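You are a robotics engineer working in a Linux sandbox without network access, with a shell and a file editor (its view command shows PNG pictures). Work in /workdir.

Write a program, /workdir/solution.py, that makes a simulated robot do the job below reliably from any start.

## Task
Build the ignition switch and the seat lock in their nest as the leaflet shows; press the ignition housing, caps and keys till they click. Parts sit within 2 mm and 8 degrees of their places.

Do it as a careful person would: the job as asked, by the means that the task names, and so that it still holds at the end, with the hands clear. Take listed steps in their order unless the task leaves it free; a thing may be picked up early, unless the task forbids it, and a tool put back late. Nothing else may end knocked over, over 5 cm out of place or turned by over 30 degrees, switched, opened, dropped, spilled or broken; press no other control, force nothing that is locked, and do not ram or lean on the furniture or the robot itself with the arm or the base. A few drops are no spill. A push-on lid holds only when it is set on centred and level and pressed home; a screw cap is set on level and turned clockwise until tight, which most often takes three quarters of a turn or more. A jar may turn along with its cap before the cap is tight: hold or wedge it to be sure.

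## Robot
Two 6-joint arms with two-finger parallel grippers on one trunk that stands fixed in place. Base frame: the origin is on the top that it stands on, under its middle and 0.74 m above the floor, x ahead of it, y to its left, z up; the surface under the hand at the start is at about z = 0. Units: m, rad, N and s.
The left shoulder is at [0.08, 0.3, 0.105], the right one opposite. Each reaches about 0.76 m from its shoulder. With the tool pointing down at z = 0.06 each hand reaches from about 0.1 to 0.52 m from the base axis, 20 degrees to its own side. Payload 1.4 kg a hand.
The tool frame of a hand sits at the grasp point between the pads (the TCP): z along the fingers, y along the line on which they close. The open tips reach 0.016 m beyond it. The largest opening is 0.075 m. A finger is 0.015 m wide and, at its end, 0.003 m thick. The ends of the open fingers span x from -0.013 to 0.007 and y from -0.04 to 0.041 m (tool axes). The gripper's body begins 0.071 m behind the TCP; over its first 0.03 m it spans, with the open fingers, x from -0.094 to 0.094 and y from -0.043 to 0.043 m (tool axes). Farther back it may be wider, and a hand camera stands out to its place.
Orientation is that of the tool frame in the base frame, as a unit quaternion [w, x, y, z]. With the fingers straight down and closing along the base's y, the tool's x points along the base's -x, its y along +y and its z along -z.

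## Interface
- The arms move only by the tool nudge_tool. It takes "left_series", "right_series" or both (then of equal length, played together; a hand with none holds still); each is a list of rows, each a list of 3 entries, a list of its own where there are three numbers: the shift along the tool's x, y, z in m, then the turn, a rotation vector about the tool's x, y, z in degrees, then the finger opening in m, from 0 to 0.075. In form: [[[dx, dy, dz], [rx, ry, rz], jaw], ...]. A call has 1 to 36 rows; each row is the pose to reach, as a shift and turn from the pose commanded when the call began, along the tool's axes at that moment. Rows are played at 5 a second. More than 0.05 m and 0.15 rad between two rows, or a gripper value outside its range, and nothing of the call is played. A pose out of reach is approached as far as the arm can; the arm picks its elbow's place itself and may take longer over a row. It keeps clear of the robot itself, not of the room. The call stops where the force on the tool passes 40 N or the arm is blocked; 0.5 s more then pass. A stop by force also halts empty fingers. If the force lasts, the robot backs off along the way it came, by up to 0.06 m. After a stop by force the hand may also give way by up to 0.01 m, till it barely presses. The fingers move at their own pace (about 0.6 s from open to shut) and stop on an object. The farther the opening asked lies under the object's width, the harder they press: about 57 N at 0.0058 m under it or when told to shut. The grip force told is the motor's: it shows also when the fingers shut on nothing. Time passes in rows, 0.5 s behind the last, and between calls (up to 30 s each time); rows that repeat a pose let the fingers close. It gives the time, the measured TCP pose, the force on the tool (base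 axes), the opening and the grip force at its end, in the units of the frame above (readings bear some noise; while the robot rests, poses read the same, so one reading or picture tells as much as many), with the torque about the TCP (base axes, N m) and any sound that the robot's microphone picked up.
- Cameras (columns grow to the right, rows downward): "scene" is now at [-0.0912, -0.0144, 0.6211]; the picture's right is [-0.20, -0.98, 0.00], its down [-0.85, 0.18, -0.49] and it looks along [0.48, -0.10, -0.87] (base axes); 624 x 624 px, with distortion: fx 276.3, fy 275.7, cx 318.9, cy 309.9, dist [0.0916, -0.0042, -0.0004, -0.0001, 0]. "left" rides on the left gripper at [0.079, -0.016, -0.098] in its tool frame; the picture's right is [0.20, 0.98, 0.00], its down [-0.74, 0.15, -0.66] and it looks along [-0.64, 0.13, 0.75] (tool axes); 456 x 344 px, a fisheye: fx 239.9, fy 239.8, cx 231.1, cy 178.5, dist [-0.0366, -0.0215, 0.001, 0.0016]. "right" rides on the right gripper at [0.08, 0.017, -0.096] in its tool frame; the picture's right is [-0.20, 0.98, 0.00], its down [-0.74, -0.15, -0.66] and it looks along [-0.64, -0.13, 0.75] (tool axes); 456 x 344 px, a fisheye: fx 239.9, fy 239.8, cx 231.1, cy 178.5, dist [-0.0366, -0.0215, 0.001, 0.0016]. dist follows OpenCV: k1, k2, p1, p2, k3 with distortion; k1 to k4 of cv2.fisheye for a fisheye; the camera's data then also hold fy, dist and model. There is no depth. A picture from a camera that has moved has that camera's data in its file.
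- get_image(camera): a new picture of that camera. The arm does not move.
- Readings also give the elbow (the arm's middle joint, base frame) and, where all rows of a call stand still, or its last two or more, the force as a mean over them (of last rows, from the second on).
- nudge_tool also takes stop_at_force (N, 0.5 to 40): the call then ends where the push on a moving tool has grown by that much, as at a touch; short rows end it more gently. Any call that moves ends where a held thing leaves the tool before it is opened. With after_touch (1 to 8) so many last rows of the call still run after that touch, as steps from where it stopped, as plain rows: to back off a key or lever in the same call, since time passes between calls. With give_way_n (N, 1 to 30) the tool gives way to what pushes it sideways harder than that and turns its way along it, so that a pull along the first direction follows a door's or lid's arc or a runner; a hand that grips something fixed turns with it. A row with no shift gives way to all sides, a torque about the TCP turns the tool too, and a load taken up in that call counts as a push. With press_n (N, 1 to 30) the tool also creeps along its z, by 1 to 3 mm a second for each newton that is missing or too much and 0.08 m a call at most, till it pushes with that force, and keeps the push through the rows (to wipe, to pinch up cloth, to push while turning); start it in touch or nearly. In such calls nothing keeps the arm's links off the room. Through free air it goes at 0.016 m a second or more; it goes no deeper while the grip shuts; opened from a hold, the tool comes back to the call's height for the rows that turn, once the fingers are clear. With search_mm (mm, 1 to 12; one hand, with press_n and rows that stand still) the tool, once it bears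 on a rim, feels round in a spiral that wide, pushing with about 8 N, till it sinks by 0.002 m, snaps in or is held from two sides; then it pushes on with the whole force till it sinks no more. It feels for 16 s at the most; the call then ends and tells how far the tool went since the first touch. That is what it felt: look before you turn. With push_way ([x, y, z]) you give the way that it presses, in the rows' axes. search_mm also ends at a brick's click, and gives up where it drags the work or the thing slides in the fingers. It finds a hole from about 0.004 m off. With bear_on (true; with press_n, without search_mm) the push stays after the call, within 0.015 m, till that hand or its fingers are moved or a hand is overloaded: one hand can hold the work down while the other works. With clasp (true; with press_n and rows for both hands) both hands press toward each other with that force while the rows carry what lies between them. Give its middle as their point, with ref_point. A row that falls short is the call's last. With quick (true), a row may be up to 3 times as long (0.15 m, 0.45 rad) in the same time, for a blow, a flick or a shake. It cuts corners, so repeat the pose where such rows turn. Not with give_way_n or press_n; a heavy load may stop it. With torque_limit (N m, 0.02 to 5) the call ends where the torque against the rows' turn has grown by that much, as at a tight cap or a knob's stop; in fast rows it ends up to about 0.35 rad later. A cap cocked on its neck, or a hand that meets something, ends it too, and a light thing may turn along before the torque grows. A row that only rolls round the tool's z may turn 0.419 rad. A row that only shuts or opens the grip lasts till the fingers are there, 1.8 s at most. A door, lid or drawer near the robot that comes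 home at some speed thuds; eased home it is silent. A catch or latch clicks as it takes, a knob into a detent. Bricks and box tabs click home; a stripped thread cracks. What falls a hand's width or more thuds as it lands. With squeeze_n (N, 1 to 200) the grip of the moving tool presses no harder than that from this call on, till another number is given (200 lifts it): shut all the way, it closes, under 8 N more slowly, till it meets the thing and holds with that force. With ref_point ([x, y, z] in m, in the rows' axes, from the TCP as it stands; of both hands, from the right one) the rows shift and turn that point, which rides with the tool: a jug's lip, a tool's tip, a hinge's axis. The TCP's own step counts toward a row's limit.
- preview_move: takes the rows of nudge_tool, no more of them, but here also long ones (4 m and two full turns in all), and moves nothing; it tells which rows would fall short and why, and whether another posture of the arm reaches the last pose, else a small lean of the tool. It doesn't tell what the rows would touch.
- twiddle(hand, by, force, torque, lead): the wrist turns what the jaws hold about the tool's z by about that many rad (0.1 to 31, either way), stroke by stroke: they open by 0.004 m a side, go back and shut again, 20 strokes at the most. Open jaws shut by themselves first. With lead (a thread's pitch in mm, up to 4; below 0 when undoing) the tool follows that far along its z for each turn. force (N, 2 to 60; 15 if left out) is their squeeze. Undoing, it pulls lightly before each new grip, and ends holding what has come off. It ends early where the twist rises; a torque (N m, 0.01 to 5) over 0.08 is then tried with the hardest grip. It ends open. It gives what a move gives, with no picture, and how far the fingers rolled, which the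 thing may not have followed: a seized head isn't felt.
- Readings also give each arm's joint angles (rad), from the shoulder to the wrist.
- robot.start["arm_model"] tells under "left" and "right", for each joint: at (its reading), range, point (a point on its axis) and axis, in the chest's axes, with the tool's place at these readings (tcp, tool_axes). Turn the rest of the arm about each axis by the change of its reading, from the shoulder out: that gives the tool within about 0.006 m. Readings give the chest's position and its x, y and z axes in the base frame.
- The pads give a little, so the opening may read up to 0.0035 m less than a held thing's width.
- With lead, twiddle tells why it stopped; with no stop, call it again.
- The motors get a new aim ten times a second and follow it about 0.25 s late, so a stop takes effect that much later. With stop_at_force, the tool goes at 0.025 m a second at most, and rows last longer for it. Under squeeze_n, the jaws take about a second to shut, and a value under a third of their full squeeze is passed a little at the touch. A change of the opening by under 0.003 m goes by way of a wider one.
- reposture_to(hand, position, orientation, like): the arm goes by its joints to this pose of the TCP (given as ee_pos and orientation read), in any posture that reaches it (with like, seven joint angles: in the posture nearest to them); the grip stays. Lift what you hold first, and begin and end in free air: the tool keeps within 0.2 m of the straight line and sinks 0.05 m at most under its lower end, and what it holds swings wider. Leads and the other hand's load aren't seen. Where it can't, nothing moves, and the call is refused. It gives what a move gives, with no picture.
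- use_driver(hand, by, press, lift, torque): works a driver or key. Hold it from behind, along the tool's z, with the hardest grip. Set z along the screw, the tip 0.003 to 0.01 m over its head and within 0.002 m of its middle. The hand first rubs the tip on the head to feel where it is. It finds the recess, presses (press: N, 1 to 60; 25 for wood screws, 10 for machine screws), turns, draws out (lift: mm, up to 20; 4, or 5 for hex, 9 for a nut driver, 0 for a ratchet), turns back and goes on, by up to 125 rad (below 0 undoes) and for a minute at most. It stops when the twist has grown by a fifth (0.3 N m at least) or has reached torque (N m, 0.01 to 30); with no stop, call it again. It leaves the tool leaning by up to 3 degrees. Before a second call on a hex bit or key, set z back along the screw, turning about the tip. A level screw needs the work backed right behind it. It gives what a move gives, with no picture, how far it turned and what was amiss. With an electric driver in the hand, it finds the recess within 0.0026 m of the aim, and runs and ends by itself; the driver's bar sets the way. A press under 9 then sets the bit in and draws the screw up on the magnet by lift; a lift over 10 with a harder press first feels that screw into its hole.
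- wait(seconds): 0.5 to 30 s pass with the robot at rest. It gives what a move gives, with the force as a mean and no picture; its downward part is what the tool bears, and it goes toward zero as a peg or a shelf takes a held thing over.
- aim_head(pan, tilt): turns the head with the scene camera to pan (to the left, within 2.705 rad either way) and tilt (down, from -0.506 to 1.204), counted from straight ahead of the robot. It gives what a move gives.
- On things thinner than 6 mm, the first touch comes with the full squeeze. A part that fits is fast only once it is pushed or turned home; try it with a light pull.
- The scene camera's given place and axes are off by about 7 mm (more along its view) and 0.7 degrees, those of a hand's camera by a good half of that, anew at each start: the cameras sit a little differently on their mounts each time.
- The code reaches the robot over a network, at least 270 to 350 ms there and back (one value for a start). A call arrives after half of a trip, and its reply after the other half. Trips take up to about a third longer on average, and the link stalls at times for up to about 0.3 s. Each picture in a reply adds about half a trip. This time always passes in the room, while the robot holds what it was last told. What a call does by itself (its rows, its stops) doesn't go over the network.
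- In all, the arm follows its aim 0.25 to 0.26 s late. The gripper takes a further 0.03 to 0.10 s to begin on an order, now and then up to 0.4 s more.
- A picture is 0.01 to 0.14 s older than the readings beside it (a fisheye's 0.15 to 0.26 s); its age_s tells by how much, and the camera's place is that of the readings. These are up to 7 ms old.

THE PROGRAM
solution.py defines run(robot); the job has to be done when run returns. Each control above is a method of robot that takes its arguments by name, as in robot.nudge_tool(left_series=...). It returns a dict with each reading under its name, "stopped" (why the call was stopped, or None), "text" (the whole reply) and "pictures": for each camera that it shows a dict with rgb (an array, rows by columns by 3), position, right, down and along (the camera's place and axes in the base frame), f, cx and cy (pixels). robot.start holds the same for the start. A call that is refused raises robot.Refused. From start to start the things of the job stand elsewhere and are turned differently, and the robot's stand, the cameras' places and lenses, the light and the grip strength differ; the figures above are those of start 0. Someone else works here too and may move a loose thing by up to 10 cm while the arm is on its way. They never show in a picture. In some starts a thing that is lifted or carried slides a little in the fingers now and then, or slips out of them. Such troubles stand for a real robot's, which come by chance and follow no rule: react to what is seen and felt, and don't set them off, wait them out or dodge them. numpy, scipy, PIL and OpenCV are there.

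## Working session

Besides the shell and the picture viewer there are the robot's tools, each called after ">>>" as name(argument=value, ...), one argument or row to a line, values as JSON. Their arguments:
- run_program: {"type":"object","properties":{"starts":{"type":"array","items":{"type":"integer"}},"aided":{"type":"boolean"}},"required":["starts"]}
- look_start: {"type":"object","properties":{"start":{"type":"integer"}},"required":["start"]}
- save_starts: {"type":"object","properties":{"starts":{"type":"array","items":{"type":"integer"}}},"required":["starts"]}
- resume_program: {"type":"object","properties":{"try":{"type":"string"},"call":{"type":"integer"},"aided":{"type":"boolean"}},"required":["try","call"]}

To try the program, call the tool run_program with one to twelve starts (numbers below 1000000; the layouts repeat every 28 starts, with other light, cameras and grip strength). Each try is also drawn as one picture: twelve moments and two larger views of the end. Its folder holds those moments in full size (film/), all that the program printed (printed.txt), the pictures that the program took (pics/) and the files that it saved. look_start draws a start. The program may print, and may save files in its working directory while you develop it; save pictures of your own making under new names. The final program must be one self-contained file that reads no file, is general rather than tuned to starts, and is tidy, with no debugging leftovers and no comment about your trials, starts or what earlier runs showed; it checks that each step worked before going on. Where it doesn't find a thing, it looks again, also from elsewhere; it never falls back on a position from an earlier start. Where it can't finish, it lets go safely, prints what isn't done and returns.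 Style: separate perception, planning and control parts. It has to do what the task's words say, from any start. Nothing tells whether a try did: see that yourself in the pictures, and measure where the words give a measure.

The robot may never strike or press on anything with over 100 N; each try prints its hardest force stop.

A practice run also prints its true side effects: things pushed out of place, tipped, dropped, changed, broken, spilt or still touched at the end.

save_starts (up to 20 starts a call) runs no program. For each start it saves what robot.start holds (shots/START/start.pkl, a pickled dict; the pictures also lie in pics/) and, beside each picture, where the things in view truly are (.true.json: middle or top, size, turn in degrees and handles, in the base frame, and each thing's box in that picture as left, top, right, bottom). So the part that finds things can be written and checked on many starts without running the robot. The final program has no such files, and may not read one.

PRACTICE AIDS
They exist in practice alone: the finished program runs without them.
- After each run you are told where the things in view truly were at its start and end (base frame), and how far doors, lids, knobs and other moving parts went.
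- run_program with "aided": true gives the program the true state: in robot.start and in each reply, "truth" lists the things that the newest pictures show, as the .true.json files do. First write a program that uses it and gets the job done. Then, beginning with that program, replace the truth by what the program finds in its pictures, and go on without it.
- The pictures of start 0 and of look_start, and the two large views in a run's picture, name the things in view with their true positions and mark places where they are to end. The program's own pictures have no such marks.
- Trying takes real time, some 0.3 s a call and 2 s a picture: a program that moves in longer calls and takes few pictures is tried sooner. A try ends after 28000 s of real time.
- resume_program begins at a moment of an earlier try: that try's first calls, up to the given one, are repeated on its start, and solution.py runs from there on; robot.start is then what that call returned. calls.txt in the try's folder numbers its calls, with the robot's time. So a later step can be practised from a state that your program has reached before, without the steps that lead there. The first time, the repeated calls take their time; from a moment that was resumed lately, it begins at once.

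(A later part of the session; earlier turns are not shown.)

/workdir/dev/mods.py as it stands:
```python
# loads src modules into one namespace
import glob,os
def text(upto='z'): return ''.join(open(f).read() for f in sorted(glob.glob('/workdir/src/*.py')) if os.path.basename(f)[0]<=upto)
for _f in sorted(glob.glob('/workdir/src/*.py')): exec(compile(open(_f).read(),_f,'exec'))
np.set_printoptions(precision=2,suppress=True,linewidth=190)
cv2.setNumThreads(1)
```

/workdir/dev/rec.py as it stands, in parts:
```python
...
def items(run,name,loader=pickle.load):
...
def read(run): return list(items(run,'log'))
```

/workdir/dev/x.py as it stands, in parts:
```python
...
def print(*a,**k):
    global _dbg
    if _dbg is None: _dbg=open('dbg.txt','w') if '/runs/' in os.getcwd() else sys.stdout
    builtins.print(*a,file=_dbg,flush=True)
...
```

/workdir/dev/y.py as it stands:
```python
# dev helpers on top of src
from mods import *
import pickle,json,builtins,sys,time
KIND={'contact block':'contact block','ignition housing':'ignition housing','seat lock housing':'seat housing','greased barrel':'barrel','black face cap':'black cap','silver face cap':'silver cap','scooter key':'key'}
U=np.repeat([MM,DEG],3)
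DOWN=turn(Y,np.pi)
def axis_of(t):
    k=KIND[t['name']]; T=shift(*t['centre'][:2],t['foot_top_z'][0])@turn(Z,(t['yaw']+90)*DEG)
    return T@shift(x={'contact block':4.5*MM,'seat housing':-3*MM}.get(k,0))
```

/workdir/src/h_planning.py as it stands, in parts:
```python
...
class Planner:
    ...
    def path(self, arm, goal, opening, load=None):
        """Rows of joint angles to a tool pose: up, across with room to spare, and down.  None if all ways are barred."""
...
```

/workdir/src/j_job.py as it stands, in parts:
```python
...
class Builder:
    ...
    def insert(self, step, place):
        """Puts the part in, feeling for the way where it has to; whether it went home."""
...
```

```bash
cd /workdir; cat > /tmp/s.py <<'E'
import glob,re,collections
C=collections.defaultdict(lambda:[0,0,[]])
for f in sorted(glob.glob('runs/0[234]*/dbg.txt')):
    if int(f[5:8])<26: continue
    step=None; t0=0; went=''
    for l in open(f):
        if l.startswith('=='): step=l[3:].split(' call')[0]
        if l.startswith(' aligned'): t0=int(re.findall(r'(\d+)s$',l.strip())[0]); went=''
        if "'went'" in l: went=re.findall(r"'went': (\[.*?\])",l)[0]
        if l.startswith(' inserted'):
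            ok='True' in l; t=int(re.findall(r'(\d+)s$',l.strip())[0])-t0
            C[step][0]+=ok; C[step][1]+=not ok
            if not ok: print(f[5:18],step,t,went,l.strip()[15:].replace('  ',' '))
            else: C[step][2].append(t)
for k,v in C.items(): print(k,v[0],v[1],sorted(v[2])[-8:])
E
python /tmp/s.py | sed 's/  */ /g'
```

```text
026_start11/d black cap 10 [-0.2 1.7 3.1 4.1 0.3 0.6] 521s
026_start2/db black cap 24 [ 0.1 0.7 1.1 1.7 -0.7 -0.1] 589s
026_start2/db black cap 24 [ 0. 0.5 0.8 1.3 -0.2 -0.1] 622s
026_start2/db black cap 22 [ 0. -0.8 7.2 4.6 -1.8 2. ] 724s
026_start2/db black cap 22 [ 1.2 0.5 7.3 3.6 -3.5 2. ] 757s
026_start2/db black cap 23 [ 0.4 0.7 -8.3 0.9 0.6 -0.1] 911s
026_start2/db black cap 24 [-0. 1.4 -8.2 -0.1 0.9 -0.1] 952s
027_start11/d ignition key 23 [ 0.4 5.1 20.6 3.5 -3.4 -0.3] 1099s
027_start11/d ignition key 23 [-3.7 -0.6 17.8 1.4 0.6 0.2] 1130s
031_start1036 contact block 21 [-0. -1. 3.5 -1.8 -0.4 0.1] 268s
031_start1036 contact block 20 [ 1.1 -2.5 3.3 -2.3 -0.6 0.8] 298s
031_start1037 seat lock housing 20 [-0.9 -1.7 4.4 -2.1 -0.5 -0.2] 256s
031_start1040 black cap 20 [-1.7 2.1 12.9 1.4 0.5 -0.2] 578s
031_start1040 black cap 19 [-0.2 -1. 13. -0.2 0. -0.2] 611s
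031_start1040 black cap 19 [ 0.5 -2.7 13.4 -2.3 0.4 0.3] 680s
031_start1040 black cap 19 [ 1.7 -0.5 13.3 -0. -0.5 -0.4] 713s
031_start1040 black cap 19 [-0.3 -1.8 13.7 -0.3 0.4 -0. ] 774s
031_start1040 black cap 19 [-0.4 -0.9 13.4 -0.3 0.2 -0.2] 809s
031_start1040 black cap 20 [-0.7 0.3 13.4 -1.4 1.6 0. ] 886s
033_start1048 black cap 20 [-5.2 0.3 15. 5.6 4.9 5.3] 474s
033_start1048 black cap 20 [-3.8 1.8 14.8 7.6 3. 5.3] 502s
033_start1048 black cap 23 [-2. -6.6 3.8 0.3 2.2 4.4] 702s
033_start1048 black cap 23 [-0.8 -4.7 2.7 2.7 2.9 4.9] 733s
033_start1049 black cap 21 [-4.8 -1.2 14.6 -4.5 10.3 0. ] 438s
033_start1049 black cap 21 [-3.1 -1.6 14.6 -4.6 10.1 0.4] 469s
033_start1049 black cap 23 [-4.8 -6.2 1.9 -5.6 10.3 5.9] 672s
033_start1049 black cap 24 [-4.9 -4.5 1.2 -7.3 12.6 5.7] 713s
033_start1050 black cap 21 [-2.3 -3.1 14. 6.6 3.2 -1. ] 361s
033_start1050 black cap 21 [-4.5 3.5 14.2 5.9 6.7 2.6] 387s
033_start1050 silver cap 22 [-9.1 6.6 11.4 7.1 7.4 -5.5] 673s
033_start1050 silver cap 23 [ 4.5 0.1 8.7 3. 10.4 -3.6] 726s
034_start1051 silver cap 9 [ 0.2 -3.3 1.7 -1.6 -0.1 0.3] 576s
034_start1051 silver cap 12 [ 1.7 -1.4 4.8 -1.9 0.5 -0. ] 598s
034_start1051 silver cap 22 [-0.7 0.1 1.3 0.3 -0.8 -0. ] 661s
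034_start1051 silver cap 22 [-1. 0.4 1.1 -0.1 0.7 0.2] 693s
034_start1051 silver cap 22 [-0.9 -0.5 1.3 0.5 0.4 -0. ] 758s
034_start1051 silver cap 22 [-1.1 -0.5 1.2 -0.2 -0.1 -0. ] 790s
034_start1051 silver cap 22 [-1.2 0.1 1.2 0.4 0.1 0.1] 872s
034_start1051 silver cap 22 [-1.1 -0.4 1.3 -0.3 0.1 0.2] 904s
034_start1051 silver cap 22 [-1.3 -0. 1.8 0.4 -0.6 -0.3] 981s
035_start1053 seat lock key 11 [-27.4 31.8 0.2 9.2 8.2 -1. ] 1033s
036_start1061 contact block 20 [-0.1 0.4 3.4 -0.3 -0.4 0.2] 156s
036_start1063 contact block 21 [ 0.8 2.1 6.8 -0.2 -0.7 -0.2] 147s
036_start1064 seat lock housing 20 [-0.5 -0.7 5.9 -0.6 -0.8 -0.4] 353s
036_start1064 seat lock housing 21 [ 0.6 -1.2 6.5 -0.9 0.3 -0.1] 389s
036_start1066 seat lock barrel 8 [ 3.7 1. 9.4 -1.4 -1.2 0.5] 410s
036_start1066 seat lock barrel 13 [ 4.7 2.6 8.1 0.8 -1.4 -0.1] 445s
036_start1071 contact block 21 [ 0.6 0.7 3.4 -1.3 -0.4 0.8] 157s
040_start1053 contact block 20 [ 0.2 -2.9 6.2 -1. -0.4 -0.4] 150s
040_start1073 seat lock housing 21 [ 4.3 2.7 5.5 -0.8 -2.5 -0.3] 220s
040_start1073 seat lock housing 20 [ 3.3 2.2 5.9 -0.7 -0.4 -0.6] 265s
040_start1073 seat lock barrel 9 [-4. 12.5 11.7 3.6 3.3 -0.5] 570s
040_start1073 seat lock barrel 21 [ 5.9 -2.8 27.3 0.9 6.9 0.4] 601s
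040_start1073 seat lock barrel 21 [ 1.6 -1.1 26.2 -2.1 -2.1 1. ] 667s
040_start1073 seat lock barrel 21 [ 1.7 0.4 26.7 -0.3 -1.1 -0.4] 702s
040_start1073 seat lock barrel 21 [-0.4 -1.6 26.3 -1.7 -0.6 0.9] 771s
040_start1073 seat lock barrel 21 [ 0.9 -1. 26.3 -1.3 -1.1 0.3] 802s
040_start1073 seat lock barrel 21 [ 3.1 -0.9 26.1 0.6 -2.1 -0.5] 878s
040_start1073 seat lock barrel 21 [ 4.3 -0.8 26. -0.4 -2.2 -0.6] 909s
043_start1076 seat lock housing 21 [ 3.7 2.4 5.9 -1.2 -3.3 -0.6] 263s
043_start1080 seat lock key 21 [ 0.2 4.1 25.8 2.9 0.4 -0.2] 498s
043_start1080 seat lock key 22 [-1.4 3.5 25.7 2.2 -0.8 -0.4] 536s
043_start1085 contact block 20 [-0.5 1.8 6.5 -0.2 -1. 0.5] 166s
contact block 56 7 [20, 20, 20, 20, 20, 21, 21, 21]
ignition housing 57 0 [5, 5, 5, 5, 6, 6, 7, 7]
seat lock housing 58 6 [3, 3, 3, 3, 3, 4, 20, 21]
ignition barrel 56 0 [5, 5, 5, 5, 5, 5, 5, 16]
seat lock barrel 60 10 [5, 5, 5, 5, 5, 22, 24, 24]
black cap 52 24 [9, 9, 10, 10, 10, 11, 15, 17]
silver cap 52 11 [8, 8, 9, 9, 10, 10, 10, 10]
ignition key 50 2 [7, 7, 7, 7, 8, 8, 8, 8]
seat lock key 48 3 [7, 8, 8, 8, 8, 8, 8, 8]
```

```bash
cd /workdir/dev; cat > /tmp/q2.py <<'E'
import sys; sys.path.insert(0,'/workdir/dev')
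from y import *
import rec
L=rec.read(sys.argv[1])
for n in map(int,sys.argv[2:]):
    name,kw,r=L[n]; print(n,name,kw); print(r.get('text','')[:900])
E
python /tmp/q2.py 043_start1080 255
cat > ../solution.py <<'E'
import numpy as np
def run(robot):
    rows=[[[0,0,0],[0,0,0],0.0]]*2
    r=robot.nudge_tool(right_series=rows,press_n=12,search_mm=8)
    print({k:v for k,v in r.items() if 'went' in k or k in('heard','stopped','clock','right_force')})
E
```

```text
255 nudge_tool {'right_series': [[[np.float64(0.0), np.float64(0.0), np.float64(0.0)], [np.float64(0.0), np.float64(0.0), np.float64(0.0)], 0], [[np.float64(0.0), np.float64(0.0), np.float64(0.0)], [np.float64(0.0), np.float64(0.0), np.float64(0.0)], 0]], 'press_n': 12, 'push_way': [np.float64(-0.006711681906232704), np.float64(-0.041107362112107644), np.float64(0.9991321925081614)], 'search_mm': 4}
clock: 495.0
left_ee_pos: [0.2355, 0.3996, 0.1129]
left_orientation: [-0.006, -0.257, 0.966, 0.002]
left_force: [0.0, 0.0, 0.3]
left_mean force: [-0.02, 0.05, 0.04]
left_wrist_torque: [-0.01, 0.01, 0.01]
left_opening: 0.0401
left_grasp_force: 0.1
left_joint angles: [-0.513, -0.089, 0.0, 1.962, 1.279, 1.578, 0.007]
left_elbow: [0.0572, 0.2986, 0.3703]
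right_ee_pos: [0.2977, -0.0876, 0.0954]
right_orientation: [-0.006, 0.011, 0.999, 0.043]
right_force: [1.4, 1.3, 8.0]
right_mean force: [0.26, -0.33, 8.95]
right_wrist_torque: [0.02, 0.07, 0.04]
right_opening: 0.0055
right_grasp_force: 49.6
right_joint angles: [0.607, 0.274, 0.0, 1.635, 1.194, 1.494, 0.634]
right_elbow: [0.1362, -0.2473, 0.36]
right joints allow a turn about the tool's z of: [1.396, -2.793]
the right tool went since the first touch: [0.0, 0.0, -0.0002]
chest position: [0.0, 0.0001, 0.1052]
chest axes: [[1.0, 0.0, 0.0001], [0
```

>>> resume_program(
  try="043_start1080",
  call=254,
  aided=true,
)

```text
start 1080: the program ran to its end; ended at 495 s after 1 calls; force stops 0; side effects: sc key is still touched; picture: runs/044_start1080/film.png
truly, at the start (base frame, m): contact block middle [0.157, -0.261, 0.01], turned -11.0 degrees; seat lock housing middle [0.269, -0.345, 0.015], turned 90.0 degrees; greased barrel middle [0.223, 0.117, 0.017], turned -29.0 degrees; greased barrel middle [0.175, -0.077, 0.017], turned 157.0 degrees; ignition housing middle [0.089, 0.093, 0.015], turned -93.0 degrees; black face cap middle [0.16, 0.236, 0.008], turned -115.0 degrees; silver face cap middle [0.195, 0.023, 0.008], turned 166.0 degrees; scooter key middle [0.333, -0.281, 0.031], turned -90.0 degrees; scooter key middle [0.333, -0.323, 0.031], turned -90.0 degrees; stock carton middle [0.65, 0.43, 0.045], turned -84.0 degrees; leaflet middle [0.525, 0.013, 0.133], turned -88.0 degrees; stock carton middle [0.66, -0.52, 0.045], turned -94.0 degrees
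truly, at the end (base frame, m): contact block middle [0.293, -0.02, 0.016], turned -89.0 degrees; seat lock housing middle [0.301, -0.094, 0.021], turned -90.0 degrees; greased barrel middle [0.298, -0.094, 0.026], turned -90.0 degrees; greased barrel middle [0.298, -0.02, 0.04], turned 94.0 degrees; ignition housing middle [0.298, -0.02, 0.035], turned -90.0 degrees; black face cap middle [0.298, -0.02, 0.051], turned -84.0 degrees; silver face cap middle [0.298, -0.094, 0.037], turned 137.0 degrees; scooter key middle [0.297, -0.02, 0.056], turned -90.0 degrees; scooter key middle [0.3, -0.091, 0.068], turned -90.0 degrees; leaflet middle [0.525, 0.013, 0.133], turned -88.0 degrees; stock carton middle [0.65, 0.43, 0.045], turned -84.0 degrees
{'stopped': None, 'clock': 495.0, 'right_force': [-3.0, -0.7, 8.2], 'the right tool went since the first touch': [0.0028, 0.0015, -0.0002]}
```

```bash
cd /workdir/dev; export OMP_NUM_THREADS=1; cat > /tmp/q3.py <<'E'
import sys,glob,os; sys.path.insert(0,'/workdir/dev')
from y import *
import rec
for d in sorted(glob.glob('/workdir/runs/043_*')+glob.glob('/workdir/runs/036_*')):
    L=rec.read(os.path.basename(d))
    keys=[t['centre'] for t in L[0][2]['truth'] if t['name']=='scooter key']
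    key=max(keys,key=lambda c:c[1]); nest=np.array([key[0]-.035,key[1]+.229,0])
    out=[]; last={}
    for n,(name,kw,r) in enumerate(L):
        before=dict(last)
        for t in r.get('truth') or []:
            p=(np.array(t['centre'])-nest)*1000
            if np.hypot(*p[:2])<60 and t['name'] in('scooter key','greased barrel'): last[t['name'][0],p[1]>0]=(p,t['yaw'],t['tilt'])
        if 'search_mm' in (kw or {}):
            for side in (False,True):
                if ('s',side) in before and before['s',side][0][2]>before['g',side][0][2]+30:
                    b=before['g',side]; k=before['s',side]; e=last['s',side]
                    out.append('b%.0f k%.0f d%s %s %.0fs'%(b[1],k[1],(k[0]-b[0])[:2].round(),'ok' if e[0][2]<b[0][2]+30 else 'FAIL',r['clock']-L[n-1][2]['clock']))
    print(d[-4:],' | '.join(out))
E
python /tmp/q3.py
```

```text
Traceback (most recent call last):
  File "/tmp/q3.py", line 18, in <module>
    out.append('b%.0f k%.0f d%s %s %.0fs'%(b[1],k[1],(k[0]-b[0])[:2].round(),'ok' if e[0][2]<b[0][2]+30 else 'FAIL',r['clock']-L[n-1][2]['clock']))
                                                                                                                               ~~~~~~~~~^^^^^^^^^
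KeyError: 'clock'
```

```bash
cd /workdir/dev; export OMP_NUM_THREADS=1; sed -i "s/r\['clock'\]-L\[n-1\]\[2\]\['clock'\]/r['clock']-L[n-2][2].get('clock',0)/" /tmp/q3.py; python /tmp/q3.py | sed 's/  */ /g; s/\.\([] ]\)/\1/g'
```

```text
1058 b87 k90 d[1 0] ok 5s | b89 k-90 d[0 0] ok 6s
1061 b-88 k-90 d[0 0] ok 6s | b89 k-90 d[-1 1] ok 5s
1063 b-93 k89 d[ 1 -2] ok 6s | b92 k-90 d[-2 -1] ok 6s
1064 b91 k-91 d[0 0] ok 6s | b90 k-90 d[0 0] ok 5s
1065 b90 k-90 d[-1 0] ok 6s | b-88 k-90 d[0 1] ok 6s
1066 b82 k90 d[0 0] ok 6s | b-92 k-91 d[-1 1] ok 5s
1067 b-92 k-91 d[1 0] ok 6s | b94 k-91 d[0 0] ok 5s
1068 b86 k-91 d[-1 0] ok 6s | b-87 k-90 d[-1 0] ok 6s
1069 b91 k-90 d[-1 0] ok 6s | b89 k-90 d[-1 0] ok 6s
1070 b-91 k90 d[ 1 -2] ok 8s | b-92 k-90 d[0 1] ok 6s
1071 b-87 k-91 d[-1 0] ok 6s | b-90 k-91 d[0 1] ok 6s
1072 b-96 k90 d[0 0] ok 6s | b-89 k-90 d[-1 -2] ok 7s
1075 b92 k-90 d[0 0] ok 6s | b90 k-90 d[0 0] ok 5s
1076 b-91 k-91 d[-1 -1] ok 6s | b-88 k-91 d[ 0 -1] ok 5s
1077 b88 k-90 d[0 0] ok 6s | b86 k-90 d[0 0] ok 6s
1078 b-90 k-90 d[0 0] ok 7s | b90 k-90 d[-2 -2] ok 6s
1079 b-91 k-90 d[ 0 -1] ok 6s | b85 k-91 d[-1 0] ok 6s
1080 b94 k-90 d[-1 0] ok 6s | b-90 k-90 d[1 2] FAIL 18s | b-90 k-91 d[-2 1] FAIL 18s | b-89 k90 d[-1 1] ok 6s
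1081 b-93 k-90 d[-1 0] ok 6s | b-90 k-90 d[ 0 -1] ok 6s
1082 b89 k-90 d[0 0] ok 5s | b-88 k-90 d[0 0] ok 5s
1083 b88 k-90 d[1 0] ok 5s | b-90 k90 d[ 2 -1] ok 6s
1084 b-88 k-90 d[0 0] ok 6s | b86 k-90 d[0 0] ok 5s
1085 b85 k-90 d[-1 0] ok 5s | b-87 k-90 d[-2 0] ok 6s
1086 b89 k90 d[1 0] ok 5s | b-88 k-90 d[0 1] ok 6s
```

```bash
cd /workdir; cat > solution.py <<'E'
import numpy as np
def show(robot,r):
    T=robot.get_image(camera='right')['truth']
    print(r['right_ee_pos'],r['right_joint angles'],r['right_force'],[(t['centre'],t['yaw'],t['tilt']) for t in T if t['name']=='scooter key' and t['centre'][1]<-.05], r.get('heard'))
def run(robot):
    show(robot,robot.start)
    for i in range(5):
        rows=[[[0,0,0.002],[0,0,0],0.0]]*2
        show(robot,robot.nudge_tool(right_series=rows))
E
grep -n '"key"' src/c_models.py; grep -n 'barrel' src/c_models.py
```

```text
98:    "key": Shape(key_solids()),
87:    "barrel stand": Shape(rack_solids(18.6) + [Cone(POCKET, 3, 19, 6.9, y=y, cut=True) for y in (-21, 21)]),
94:    "barrel": Shape([block(GREASED, 0, 3, 1.5, 4), Cone(GREASED, 3, 29.4, 6.2), Cone(BLUE, 29.4, 32.4, 7.5),
```

>>> resume_program(
  try="043_start1080",
  call=254,
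  aided=true,
)

```text
start 1080: the program ran to its end; ended at 486 s after 11 calls; force stops 0; side effects: sc key is still touched; picture: runs/045_start1080/film.png
truly, at the start (base frame, m): contact block middle [0.157, -0.261, 0.01], turned -11.0 degrees; seat lock housing middle [0.269, -0.345, 0.015], turned 90.0 degrees; greased barrel middle [0.223, 0.117, 0.017], turned -29.0 degrees; greased barrel middle [0.175, -0.077, 0.017], turned 157.0 degrees; ignition housing middle [0.089, 0.093, 0.015], turned -93.0 degrees; black face cap middle [0.16, 0.236, 0.008], turned -115.0 degrees; silver face cap middle [0.195, 0.023, 0.008], turned 166.0 degrees; scooter key middle [0.333, -0.281, 0.031], turned -90.0 degrees; scooter key middle [0.333, -0.323, 0.031], turned -90.0 degrees; stock carton middle [0.65, 0.43, 0.045], turned -84.0 degrees; leaflet middle [0.525, 0.013, 0.133], turned -88.0 degrees; stock carton middle [0.66, -0.52, 0.045], turned -94.0 degrees
truly, at the end (base frame, m): contact block middle [0.293, -0.02, 0.016], turned -89.0 degrees; seat lock housing middle [0.301, -0.094, 0.021], turned -90.0 degrees; greased barrel middle [0.298, -0.095, 0.026], turned -90.0 degrees; greased barrel middle [0.298, -0.02, 0.04], turned 94.0 degrees; ignition housing middle [0.298, -0.02, 0.035], turned -90.0 degrees; black face cap middle [0.298, -0.02, 0.051], turned -84.0 degrees; silver face cap middle [0.298, -0.094, 0.037], turned 137.0 degrees; scooter key middle [0.297, -0.02, 0.056], turned -90.0 degrees; scooter key middle [0.298, -0.095, 0.061], turned -90.0 degrees; leaflet middle [0.525, 0.013, 0.133], turned -88.0 degrees; stock carton middle [0.65, 0.43, 0.045], turned -84.0 degrees
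[0.2973, -0.0876, 0.0998] [0.627, 0.281, 0.0, 1.604, 1.227, 1.529, 0.642] [-1.7, -0.8, 0.4] [([0.299, -0.093, 0.071], -90.0, 1)] None
[0.2979, -0.0879, 0.0982] [0.625, 0.283, 0.0, 1.609, 1.222, 1.529, 0.641] [-0.5, 0.6, 0.2] [([0.299, -0.093, 0.07], -90.0, 1)] None
[0.2972, -0.0882, 0.0953] [0.625, 0.283, 0.0, 1.62, 1.211, 1.529, 0.642] [0.6, -0.1, 0.5] [([0.298, -0.094, 0.067], -90.0, 1)] None
[0.2967, -0.0885, 0.0934] [0.623, 0.283, 0.0, 1.628, 1.206, 1.529, 0.641] [-0.6, 0.4, 0.8] [([0.298, -0.094, 0.065], -90.0, 1)] None
[0.2968, -0.0887, 0.0912] [0.623, 0.284, 0.0, 1.635, 1.196, 1.529, 0.641] [0.0, 0.0, 0.6] [([0.298, -0.094, 0.063], -90.0, 1)] None
[0.2966, -0.0885, 0.0898] [0.625, 0.284, 0.0, 1.641, 1.19, 1.529, 0.642] [-0.2, -0.7, 2.0] [([0.298, -0.095, 0.061], -90.0, 1)] None
```

```bash
cd /workdir; cp -r src dev/src_ctx11; cp dev/ed.py /tmp/ed.py; cat dev/ed.py; cat src/a_geometry.py src/b_shapes.py src/c_models.py
```

```text
def sub(f,a,b):
    f='/workdir/src/'+f; s=open(f).read(); assert s.count(a)==1,(f,a,s.count(a)); open(f,'w').write(s.replace(a,b))
def cut(f,a,b,new):
    f='/workdir/src/'+f; s=open(f).read(); assert s.count(a)==1,(f,a,s.count(a)); i=s.index(a); j=s.index(b,i) if b else len(s); open(f,'w').write(s[:i]+new+s[j:])
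"""Builds the scooter's ignition switch and seat lock in their nest.

Lengths are in metres (the drawings of the parts in millimetres), angles in radians.
A pose is a 4 x 4 matrix.  The world frame is that of the nest: its origin lies on the
table under the nest's middle, x points away from the robot and z up.
"""
from collections import namedtuple
from copy import copy
from functools import cache, cached_property, partial
from itertools import product
from operator import attrgetter

import cv2
import numpy as np
from scipy.optimize import linear_sum_assignment
from scipy.sparse.csgraph import dijkstra
from scipy.spatial import ConvexHull
from scipy.spatial.transform import Rotation

MM = 1e-3
DEG = np.pi / 180
X, Y, Z = np.eye(3)
HANDS = ("left", "right")
WIDE_OPEN = 75 * MM


# ======================================================================== geometry

def skew(v):
    return np.array([[0, -v[2], v[1]], [v[2], 0, -v[0]], [-v[1], v[0], 0]])


def rotation(vector):
    return cv2.Rodrigues(np.asarray(vector, float))[0]


def rotvec(matrix):
    return cv2.Rodrigues(np.ascontiguousarray(matrix))[0].ravel()


def rotated(vectors, axis, angles):
    angles = np.asarray(angles)[..., None]
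    along = (vectors @ axis)[..., None] * axis
    return along + (vectors - along) * np.cos(angles) + np.cross(axis, vectors) * np.sin(angles)


def angle_about(axis, a, b):
    return np.arctan2(np.cross(a, b) @ axis, (a * b).sum(-1) - (a @ axis) * (b @ axis))


def frame(axes=np.eye(3), origin=(0, 0, 0)):
    pose = np.eye(4)
    pose[:3, :3], pose[:3, 3] = axes, origin
    return pose


def shift(x=0.0, y=0.0, z=0.0):
    return frame(origin=(x, y, z))


def turn(axis, angle):
    return frame(rotation(axis * angle))


def twist(step):
    """The pose for three shifts and a rotation vector."""
    return frame(rotation(step[3:]), step[:3])


def twist_about(pose, step):
    """The pose shifted, and turned about its own origin, along the outer frame's axes."""
    return frame(rotation(step[3:]) @ pose[:3, :3], pose[:3, 3] + step[:3])


def untwist(pose):
    return np.concatenate([pose[:3, 3], rotvec(pose[:3, :3])])


def inverse(pose):
    return frame(pose[:3, :3].T, -pose[:3, :3].T @ pose[:3, 3])


def adjoint(pose):
    """Carries a small twist from a frame's own axes into those that it is given in."""
    matrix = np.zeros((6, 6))
    matrix[:3, :3] = matrix[3:, 3:] = pose[:3, :3]
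    matrix[:3, 3:] = skew(pose[:3, 3]) @ pose[:3, :3]
    return matrix


def between(start, end, length, angle):
    """Poses along the straight way to the end, no farther apart than the length and the angle."""
    way = np.concatenate([end[:3, 3] - start[:3, 3], rotvec(end[:3, :3] @ start[:3, :3].T)])
    count = int(max(np.linalg.norm(way[:3]) / length, np.linalg.norm(way[3:]) / angle)) + 1
    return [twist_about(start, way * i / count) for i in range(1, count)] + [end]


def apply(pose, points):
    return points @ pose[:3, :3].T + pose[:3, 3]


def unit(vectors):
    return vectors / (np.linalg.norm(vectors, axis=-1, keepdims=True) + 1e-12)


def heading(vector):
    return np.arctan2(vector[1], vector[0])


def wrap(angle, period=2 * np.pi):
    return (angle + period / 2) % period - period / 2


def flat_distance(a, b):
    return np.hypot(a[0, 3] - b[0, 3], a[1, 3] - b[1, 3])


def flat_gap(points, spot):
    """How far a spot lies outside the points' outline, as seen from above."""
    return -cv2.pointPolygonTest(cv2.convexHull(points[:, :2].astype(np.float32)), tuple(spot), True)


def segment_gap(points, a, b):
    """How far points lie from the stretch between a and b."""
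    along = np.clip(((points - a) * (b - a)).sum(-1) / ((b - a) ** 2).sum(-1), 0, 1)
    return np.linalg.norm(points - a - along[..., None] * (b - a), axis=-1)


def tilt_of(pose):
    return np.arccos(np.clip(pose[2, 2], -1, 1))


# ======================================================================== perception: solid models

# Brightness and warmth of a material against the mat: on its sides, and facing up.
Paint = namedtuple("Paint", "side up")


class Cone:
    """An upright cone frustum or cylinder; with cut, a hole of that form."""

    def __init__(self, paint, z0, z1, r0, r1=None, x=0, y=0, cut=False):
        r1 = r0 if r1 is None else r1
        self.paint, self.cut = paint, cut
        self.middle = np.array([x, y]) * MM
        self.ends = (z0 * MM, z1 * MM)
        self.slope = (r1 - r0) / (z1 - z0)
        self.radius = (r0 - self.slope * z0) * MM
        scale = 1 / np.hypot(1, self.slope)
        self.faces = [[0, 0, -self.slope * scale, scale, *self.middle], [0, 0, -1, 0, 0, 0], [0, 0, 1, 0, 0, 0]]
        around = np.arange(12) * np.pi / 6
        self.corners = MM * np.array([[x + r * np.cos(a), y + r * np.sin(a), z]
                                      for r, z in ((r0, z0), (r1, z1)) for a in around])

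    def span(self, eye, rays):
        """Where the rays enter and leave, and through which faces."""
        dx, dy, dz = rays
        ox, oy = (float(v) for v in eye[:2] - self.middle)
        radius, growth = float(self.radius + self.slope * eye[2]), self.slope * dz
        a = dx * dx + dy * dy - growth * growth + 1e-9
        mid = (radius * growth - ox * dx - oy * dy) / a
        square = mid * mid - (ox * ox + oy * oy - radius * radius) / a
        half = np.sqrt(np.abs(square))
        enter, leave = mid - half, np.where(square > 0, mid + half, -1)
        if self.slope:
            steep, widening = a < 0, growth > 0
            enter, leave = (np.where(steep, np.where(widening, mid + half, -9), enter),
                            np.where(steep, np.where(widening, 9, mid - half), leave))
        low, high = (float(z - eye[2]) / dz for z in self.ends)
        first, last = np.minimum(low, high), np.maximum(low, high)
        down = (dz < 0).view(np.int8)
        return (np.maximum(enter, first), np.minimum(leave, last),
                (first > enter) * (1 + down), (last < leave) * (2 - down))

    def contains(self, points):
        z = points[..., 2]
        off_axis = np.linalg.norm(points[..., :2] - self.middle, axis=-1)
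        return (z > self.ends[0]) & (z < self.ends[1]) & (off_axis < self.radius + self.slope * z)


class Wedge:
    """The solid between two level rectangles, each (z, least x, most x, least y, most y)."""

    def __init__(self, paint, low, high, cut=False):
        self.paint, self.cut = paint, cut
        low, high = np.array(low) * MM, np.array(high) * MM
        slope = (high - low) / (high[0] - low[0])
        planes = [[0, 0, -1, -low[0]], [0, 0, 1, high[0]]]
        for k, (axis, sign) in enumerate(product((X, Y), (-1, 1)), 1):
            planes.append(sign * np.append(axis - slope[k] * Z, low[k] - slope[k] * low[0]))
        self.planes = np.array(planes)
        self.faces = [[*unit(plane[:3]), 0, 0, 0] for plane in self.planes]
        self.corners = np.array([[x, y, s[0]] for s in (low, high) for x in s[1:3] for y in s[3:5]])

    def span(self, eye, rays):
        speed = self.planes[:, :3].astype(np.float32) @ rays + 1e-12
        reach = (self.planes[:, 3] - self.planes[:, :3] @ eye).astype(np.float32)[:, None] / speed
        enter, leave = np.where(speed < 0, reach, -9), np.where(speed > 0, reach, 9)
        faces = (leave.argmin(0) if self.cut else enter.argmax(0)).astype(np.int8)
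        return enter.max(0), leave.min(0), faces, faces

    def contains(self, points):
        return (points @ self.planes[:, :3].T < self.planes[:, 3]).all(-1)

    def skin(self, spacing):
        """Points all over the faces, no farther apart than the spacing."""
        corners = self.corners.reshape(2, 2, 2, 3)
        counts = [int(np.linalg.norm(np.diff(corners, axis=k), axis=-1).max() / spacing) + 2 for k in range(3)]
        shares = [np.linspace([1, 0], [0, 1], count) for count in counts]
        inner = np.pad(np.ones(np.array(counts) - 2, bool), 1)
        return np.einsum("ai,bj,ck,ijkd->abcd", *shares, corners)[~inner]


def block(paint, z0, z1, half_x, half_y, x=0, y=0, cut=False):
    sides = (x - half_x, x + half_x, y - half_y, y + half_y)
    return Wedge(paint, (z0, *sides), (z1, *sides), cut)


class Shape:
    """A union of solids, less those that are cuts."""

    def __init__(self, solids):
        self.solids = solids
        self.cut = np.array([s.cut for s in solids])
        self.first_face = np.cumsum([0] + [len(s.faces) for s in solids])
        self.faces = np.array([f for s in solids for f in s.faces], np.float32)
        self.faces[:, :4] *= np.array([1 - 2 * s.cut for s in solids for _ in s.faces])[:, None]
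        self.paints = np.array([s.paint for s in solids for _ in s.faces], np.float32)
        self.hulls = [s.corners for s in solids if not s.cut]
        self.corners = np.vstack(self.hulls)
        self.low, self.high = self.corners.min(0), self.corners.max(0)
        self.middle = (self.low + self.high) / 2
        self.bounds = Wedge(None, *([z / MM, *np.c_[self.low, self.high][:2].ravel() / MM * 1.05]
                                    for z in (self.low[2], self.high[2])))

    def contains(self, points):
        inside = np.array([solid.contains(points) for solid in self.solids])
        return inside[~self.cut].any(0) & ~inside[self.cut].any(0)

    @cached_property
    def centre(self):
        """The centre of its volume."""
        points = np.array(list(product(*(np.arange(low + MM / 2, high, MM) for low, high in zip(self.low, self.high)))))
        return points[self.contains(points)].mean(0)

    def cast(self, eye, rays):
        """For rays (3 x n) from the eye: the distance to the first face, and its number or -1."""
        depth, face = np.full(rays.shape[1], 9, np.float32), np.full(rays.shape[1], -1)
        enter, leave = self.bounds.span(eye, rays)[:2]
        near = np.flatnonzero(enter < leave)
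        rays = np.ascontiguousarray(rays[:, near])
        enter, leave, face_in, face_out = (np.array(v) for v in zip(*(s.span(eye, rays) for s in self.solids)))
        cut = self.cut[:, None]
        hits = np.where(cut, leave, enter)
        behind = hits[:, None] + np.float32(2e-6)
        inside = (behind > enter) & (behind < leave)
        real = (enter < leave) & (hits > 0) & inside[:, ~self.cut].any(1) & ~inside[:, self.cut].any(1)
        solid, ray = np.where(real, hits, 9).argmin(0), np.arange(len(near))
        met = real[solid, ray]
        depth[near[met]] = hits[solid, ray][met]
        face[near[met]] = (self.first_face[solid] + np.where(cut, face_out, face_in)[solid, ray])[met]
        return depth, face

    def render(self, pose, eye, rays):
        """Depth, face numbers and expected tones along a grid of rays, all given in the world."""
        eye = apply(inverse(pose), eye)
        local = pose[:3, :3].T.astype(np.float32) @ rays.reshape(-1, 3).T + 1e-9
        depth, face = self.cast(eye, local)
        met = np.flatnonzero(face >= 0)
        faces, ray = self.faces[face[met]], local[:, met].T
        normal = faces[:, :3].copy()
        normal[:, :2] += faces[:, 3:4] * unit(eye[:2] + ray[:, :2] * depth[met, None] - faces[:, 4:])
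        mirrored = ray - 2 * (ray * normal).sum(1, keepdims=True) * normal
        sky = np.clip(0.5 + 1.5 * mirrored @ pose[2, :3], 0, 1)[:, None]
        tones = np.zeros((len(face), 2), np.float32)
        tones[met] = self.paints[face[met], 0] * (1 - sky) + self.paints[face[met], 1] * sky
        grid = rays.shape[:-1]
        return depth.reshape(grid), face.reshape(grid), tones.reshape(*grid, 2)


Body = namedtuple("Body", "shape pose")


def hulls_of(bodies):
    """The corners of all convex pieces of the bodies, in the world."""
    return [apply(body.pose, hull) for body in bodies for hull in body.shape.hulls]


def grown(hull, margin):
    """The corners of a convex piece with a margin all round."""
    ball = margin * unit(np.array([v for v in product((-1, 0, 1), repeat=3) if any(v)], float))
    return (np.asarray(hull)[:, None] + ball).reshape(-1, 3)


BLACK = Paint((-0.21, 0.0), (-0.23, 0.0))
HOLLOW = Paint((-0.24, -0.04), (-0.27, -0.05))
FINGER = Paint((-0.38, 0.0), (-0.41, 0.07))
SLATE = Paint((-0.23, 0.0), (-0.15, 0.09))
CREAM = Paint((0.03, 0.34), (0.41, 0.83))
POCKET = Paint((0.0, 0.3), (-0.13, 0.12))
LABEL = Paint((0.13, 0.44), (0.14, 0.51))
SLOT = Paint((-0.04, 0.22), (0.01, 0.29))
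STEEL = Paint((0.0, 0.1), (0.2, 0.35))
ZINC = Paint((0.0, 0.04), (0.1, 0.19))
BORE = Paint((-0.15, 0.0), (-0.2, -0.03))
GLINT = Paint((-0.08, 0.05), (0.28, 0.3))
CHROME = Paint((-0.06, 0.0), (0.02, 0.25))
GREASED = Paint((-0.17, 0.0), (-0.05, 0.34))
BRASS = Paint((-0.1, 0.6), (0.0, 0.8))
BLUE = Paint((-0.15, -0.44), (-0.08, -0.2))


def finger_shape(opening):
    """Both fingers in the tool's frame."""
    # z, the back and the front along x, the inner and the outer face along y
    sections = [(-66, -50, 7.4, 3.1, 24), (-47.3, -47.2, 7.4, 3.1, 21.9), (-7, -23.7, 7, 0.3, 6.4), (16, -4.7, 7, 0, 3)]
    solids = []
    for side in (1, -1):
        levels = [(z, back, front, *sorted(side * (opening / MM / 2 + y) for y in faces))
                  for z, back, front, *faces in sections]
        solids += [Wedge(FINGER, a, b) for a, b in zip(levels, levels[1:])]
    return Shape(solids)


def screws(level, x, y):
    return [Cone(STEEL, level, level + 1.8, 4.3, 3, x=a * x, y=b * y) for a, b in product((-1, 1), repeat=2)]


def nest_shape():
    return Shape([
        block(SLATE, 0, 6.1, 42.2, 88.2), block(CREAM, 6.1, 12, 30, 70),
        block(LABEL, 6.1, 6.25, 4.9, 23.4, x=-36.1, y=32), block(LABEL, 6.1, 6.25, 4.9, 17.2, x=-36.1, y=-42),
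        Cone(POCKET, 6.15, 12.01, 15.5, y=32, cut=True), block(POCKET, 6.15, 12.01, 12.3, 6.6, x=-12.3, y=32, cut=True),
        Cone(POCKET, 6.15, 12.01, 11.5, y=-42, cut=True), block(POCKET, 6.15, 12.01, 8.8, 4.6, x=8.8, y=-42, cut=True),
        Cone(STEEL, 12, 29.7, 2.3, y=10), Cone(STEEL, 12, 29.7, 2.3, y=54), *screws(6.1, 35.2, 81.2)])


def rack_solids(height):
    return [block(SLATE, 0, 3, 17.2, 53.1), block(CREAM, 3, height, 17.1, 38.2)] + screws(3, 10, 46.2)


def bevelled(paint, edge, z0, z1, radius, bevel):
    """A cylinder whose upper edge is broken."""
    return [Cone(paint, z0, z1 - bevel, radius), Cone(edge, z1 - bevel, z1 - 0.02, radius, radius - bevel),
            Cone(paint, z1 - 1, z1, radius - bevel - 0.02)]


def housing_solids(radius, shoulder, neck):
    return bevelled(ZINC, GLINT, 0, shoulder, radius, 0.8) + bevelled(ZINC, GLINT, shoulder, 29, neck, 0.7) + [
        Cone(BORE, 2, 29, 7, cut=True), Cone(GLINT, 27.5, 29.01, 7, 7.75, cut=True)]


def ear_solids(z0, z1, reach, radius, hole):
    return [block(ZINC, z0, z1 - 0.01, radius, reach)] + [
        solid for y in (-reach, reach)
        for solid in (Cone(ZINC, z0, z1, radius, y=y), Cone(HOLLOW, z0 - 0.1, z1 + 0.1, hole, y=y, cut=True))]


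def cap_solids(paint, edge, radius, height, hole):
    return bevelled(paint, edge, 0, height, radius, 0.9) + [
        Cone(HOLLOW, -0.1, height - 3, radius - 2.6, cut=True), Cone(paint, height - 3.1, height, hole, cut=True),
        Cone(edge, height - 0.5, height + 0.01, hole, hole + 0.5, cut=True)]


def key_solids(y=0, foot=0):
    # z, half the width, half the thickness
    blade = (0, 0.8, 1), (4, 3.5, 1), (28.4, 3.5, 1)
    bow = (28.4, 8.2, 2.5), (32.3, 11.1, 2.8), (48.5, 11.1, 2.8), (50.6, 8.6, 2.5)
    solids = []
    for paint, sections in ((STEEL, blade), (BLACK, bow)):
        levels = [(foot + z, -wide, wide, y - thick, y + thick) for z, wide, thick in sections]
        solids += [Wedge(paint, a, b) for a, b in zip(levels, levels[1:])]
    return solids


# Each part stands on z = 0 round its own z axis, and is turned as it is to sit in the nest.
SHAPES = {
    "nest": nest_shape(),
    "key holder": Shape(rack_solids(33.5) + [block(POCKET, 6, 34, 4.3, 1.3, y=y, cut=True) for y in (-21, 21)]),
    "full key holder": Shape(rack_solids(33.5) + key_solids(-21, 5.7) + key_solids(21, 5.7)),
    "barrel stand": Shape(rack_solids(18.6) + [Cone(POCKET, 3, 19, 6.9, y=y, cut=True) for y in (-21, 21)]),
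    "contact block": Shape([Cone(BLACK, 0, 14, 15), block(BLACK, 0, 14.05, 12, 6, x=-12),
                            Cone(CREAM, 14, 19, 10), block(SLOT, 15.5, 20, 2.2, 4.3, cut=True)]
                           + [block(BRASS, 3.5, 10.5, 0.3, 1.5, x=-24, y=y) for y in (-2.9, 2.9)]),
    "ignition housing": Shape(housing_solids(14.05, 22, 10.7) + ear_solids(0, 5, 22, 7.3, 3.35)),
    "seat housing": Shape(housing_solids(11, 23, 9.25) + ear_solids(9.4, 11.9, 15.4, 5.35, 2.6)
                          + [block(ZINC, 0, 12.2, 4.5, 4, x=12.5)]),
    "barrel": Shape([block(GREASED, 0, 3, 1.5, 4), Cone(GREASED, 3, 29.4, 6.2), Cone(BLUE, 29.4, 32.4, 7.5),
                     Cone(GREASED, 32.4, 34, 6.7), block(HOLLOW, 28, 35, 4, 1.27, cut=True)]),
    "black cap": Shape(cap_solids(BLACK, BLACK, 14.1, 16, 5.85)),
    "silver cap": Shape(cap_solids(CHROME, GLINT, 12.1, 15, 5.45)),
    "key": Shape(key_solids()),
    "leaflet": Shape([block(LABEL, 0, 13.5 * step, 97 - 3.9 * step, 212, x=90 + 3.9 * step) for step in range(1, 21)]),
    "gripper": Shape([block(FINGER, -101, -71, 47, 65, x=-47), block(FINGER, -125, -71, 50, 43, x=50),
                      block(FINGER, -250, -101, 45, 45, x=-44), block(FINGER, -71, -49, 23, 30, x=-69)]),
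}
```

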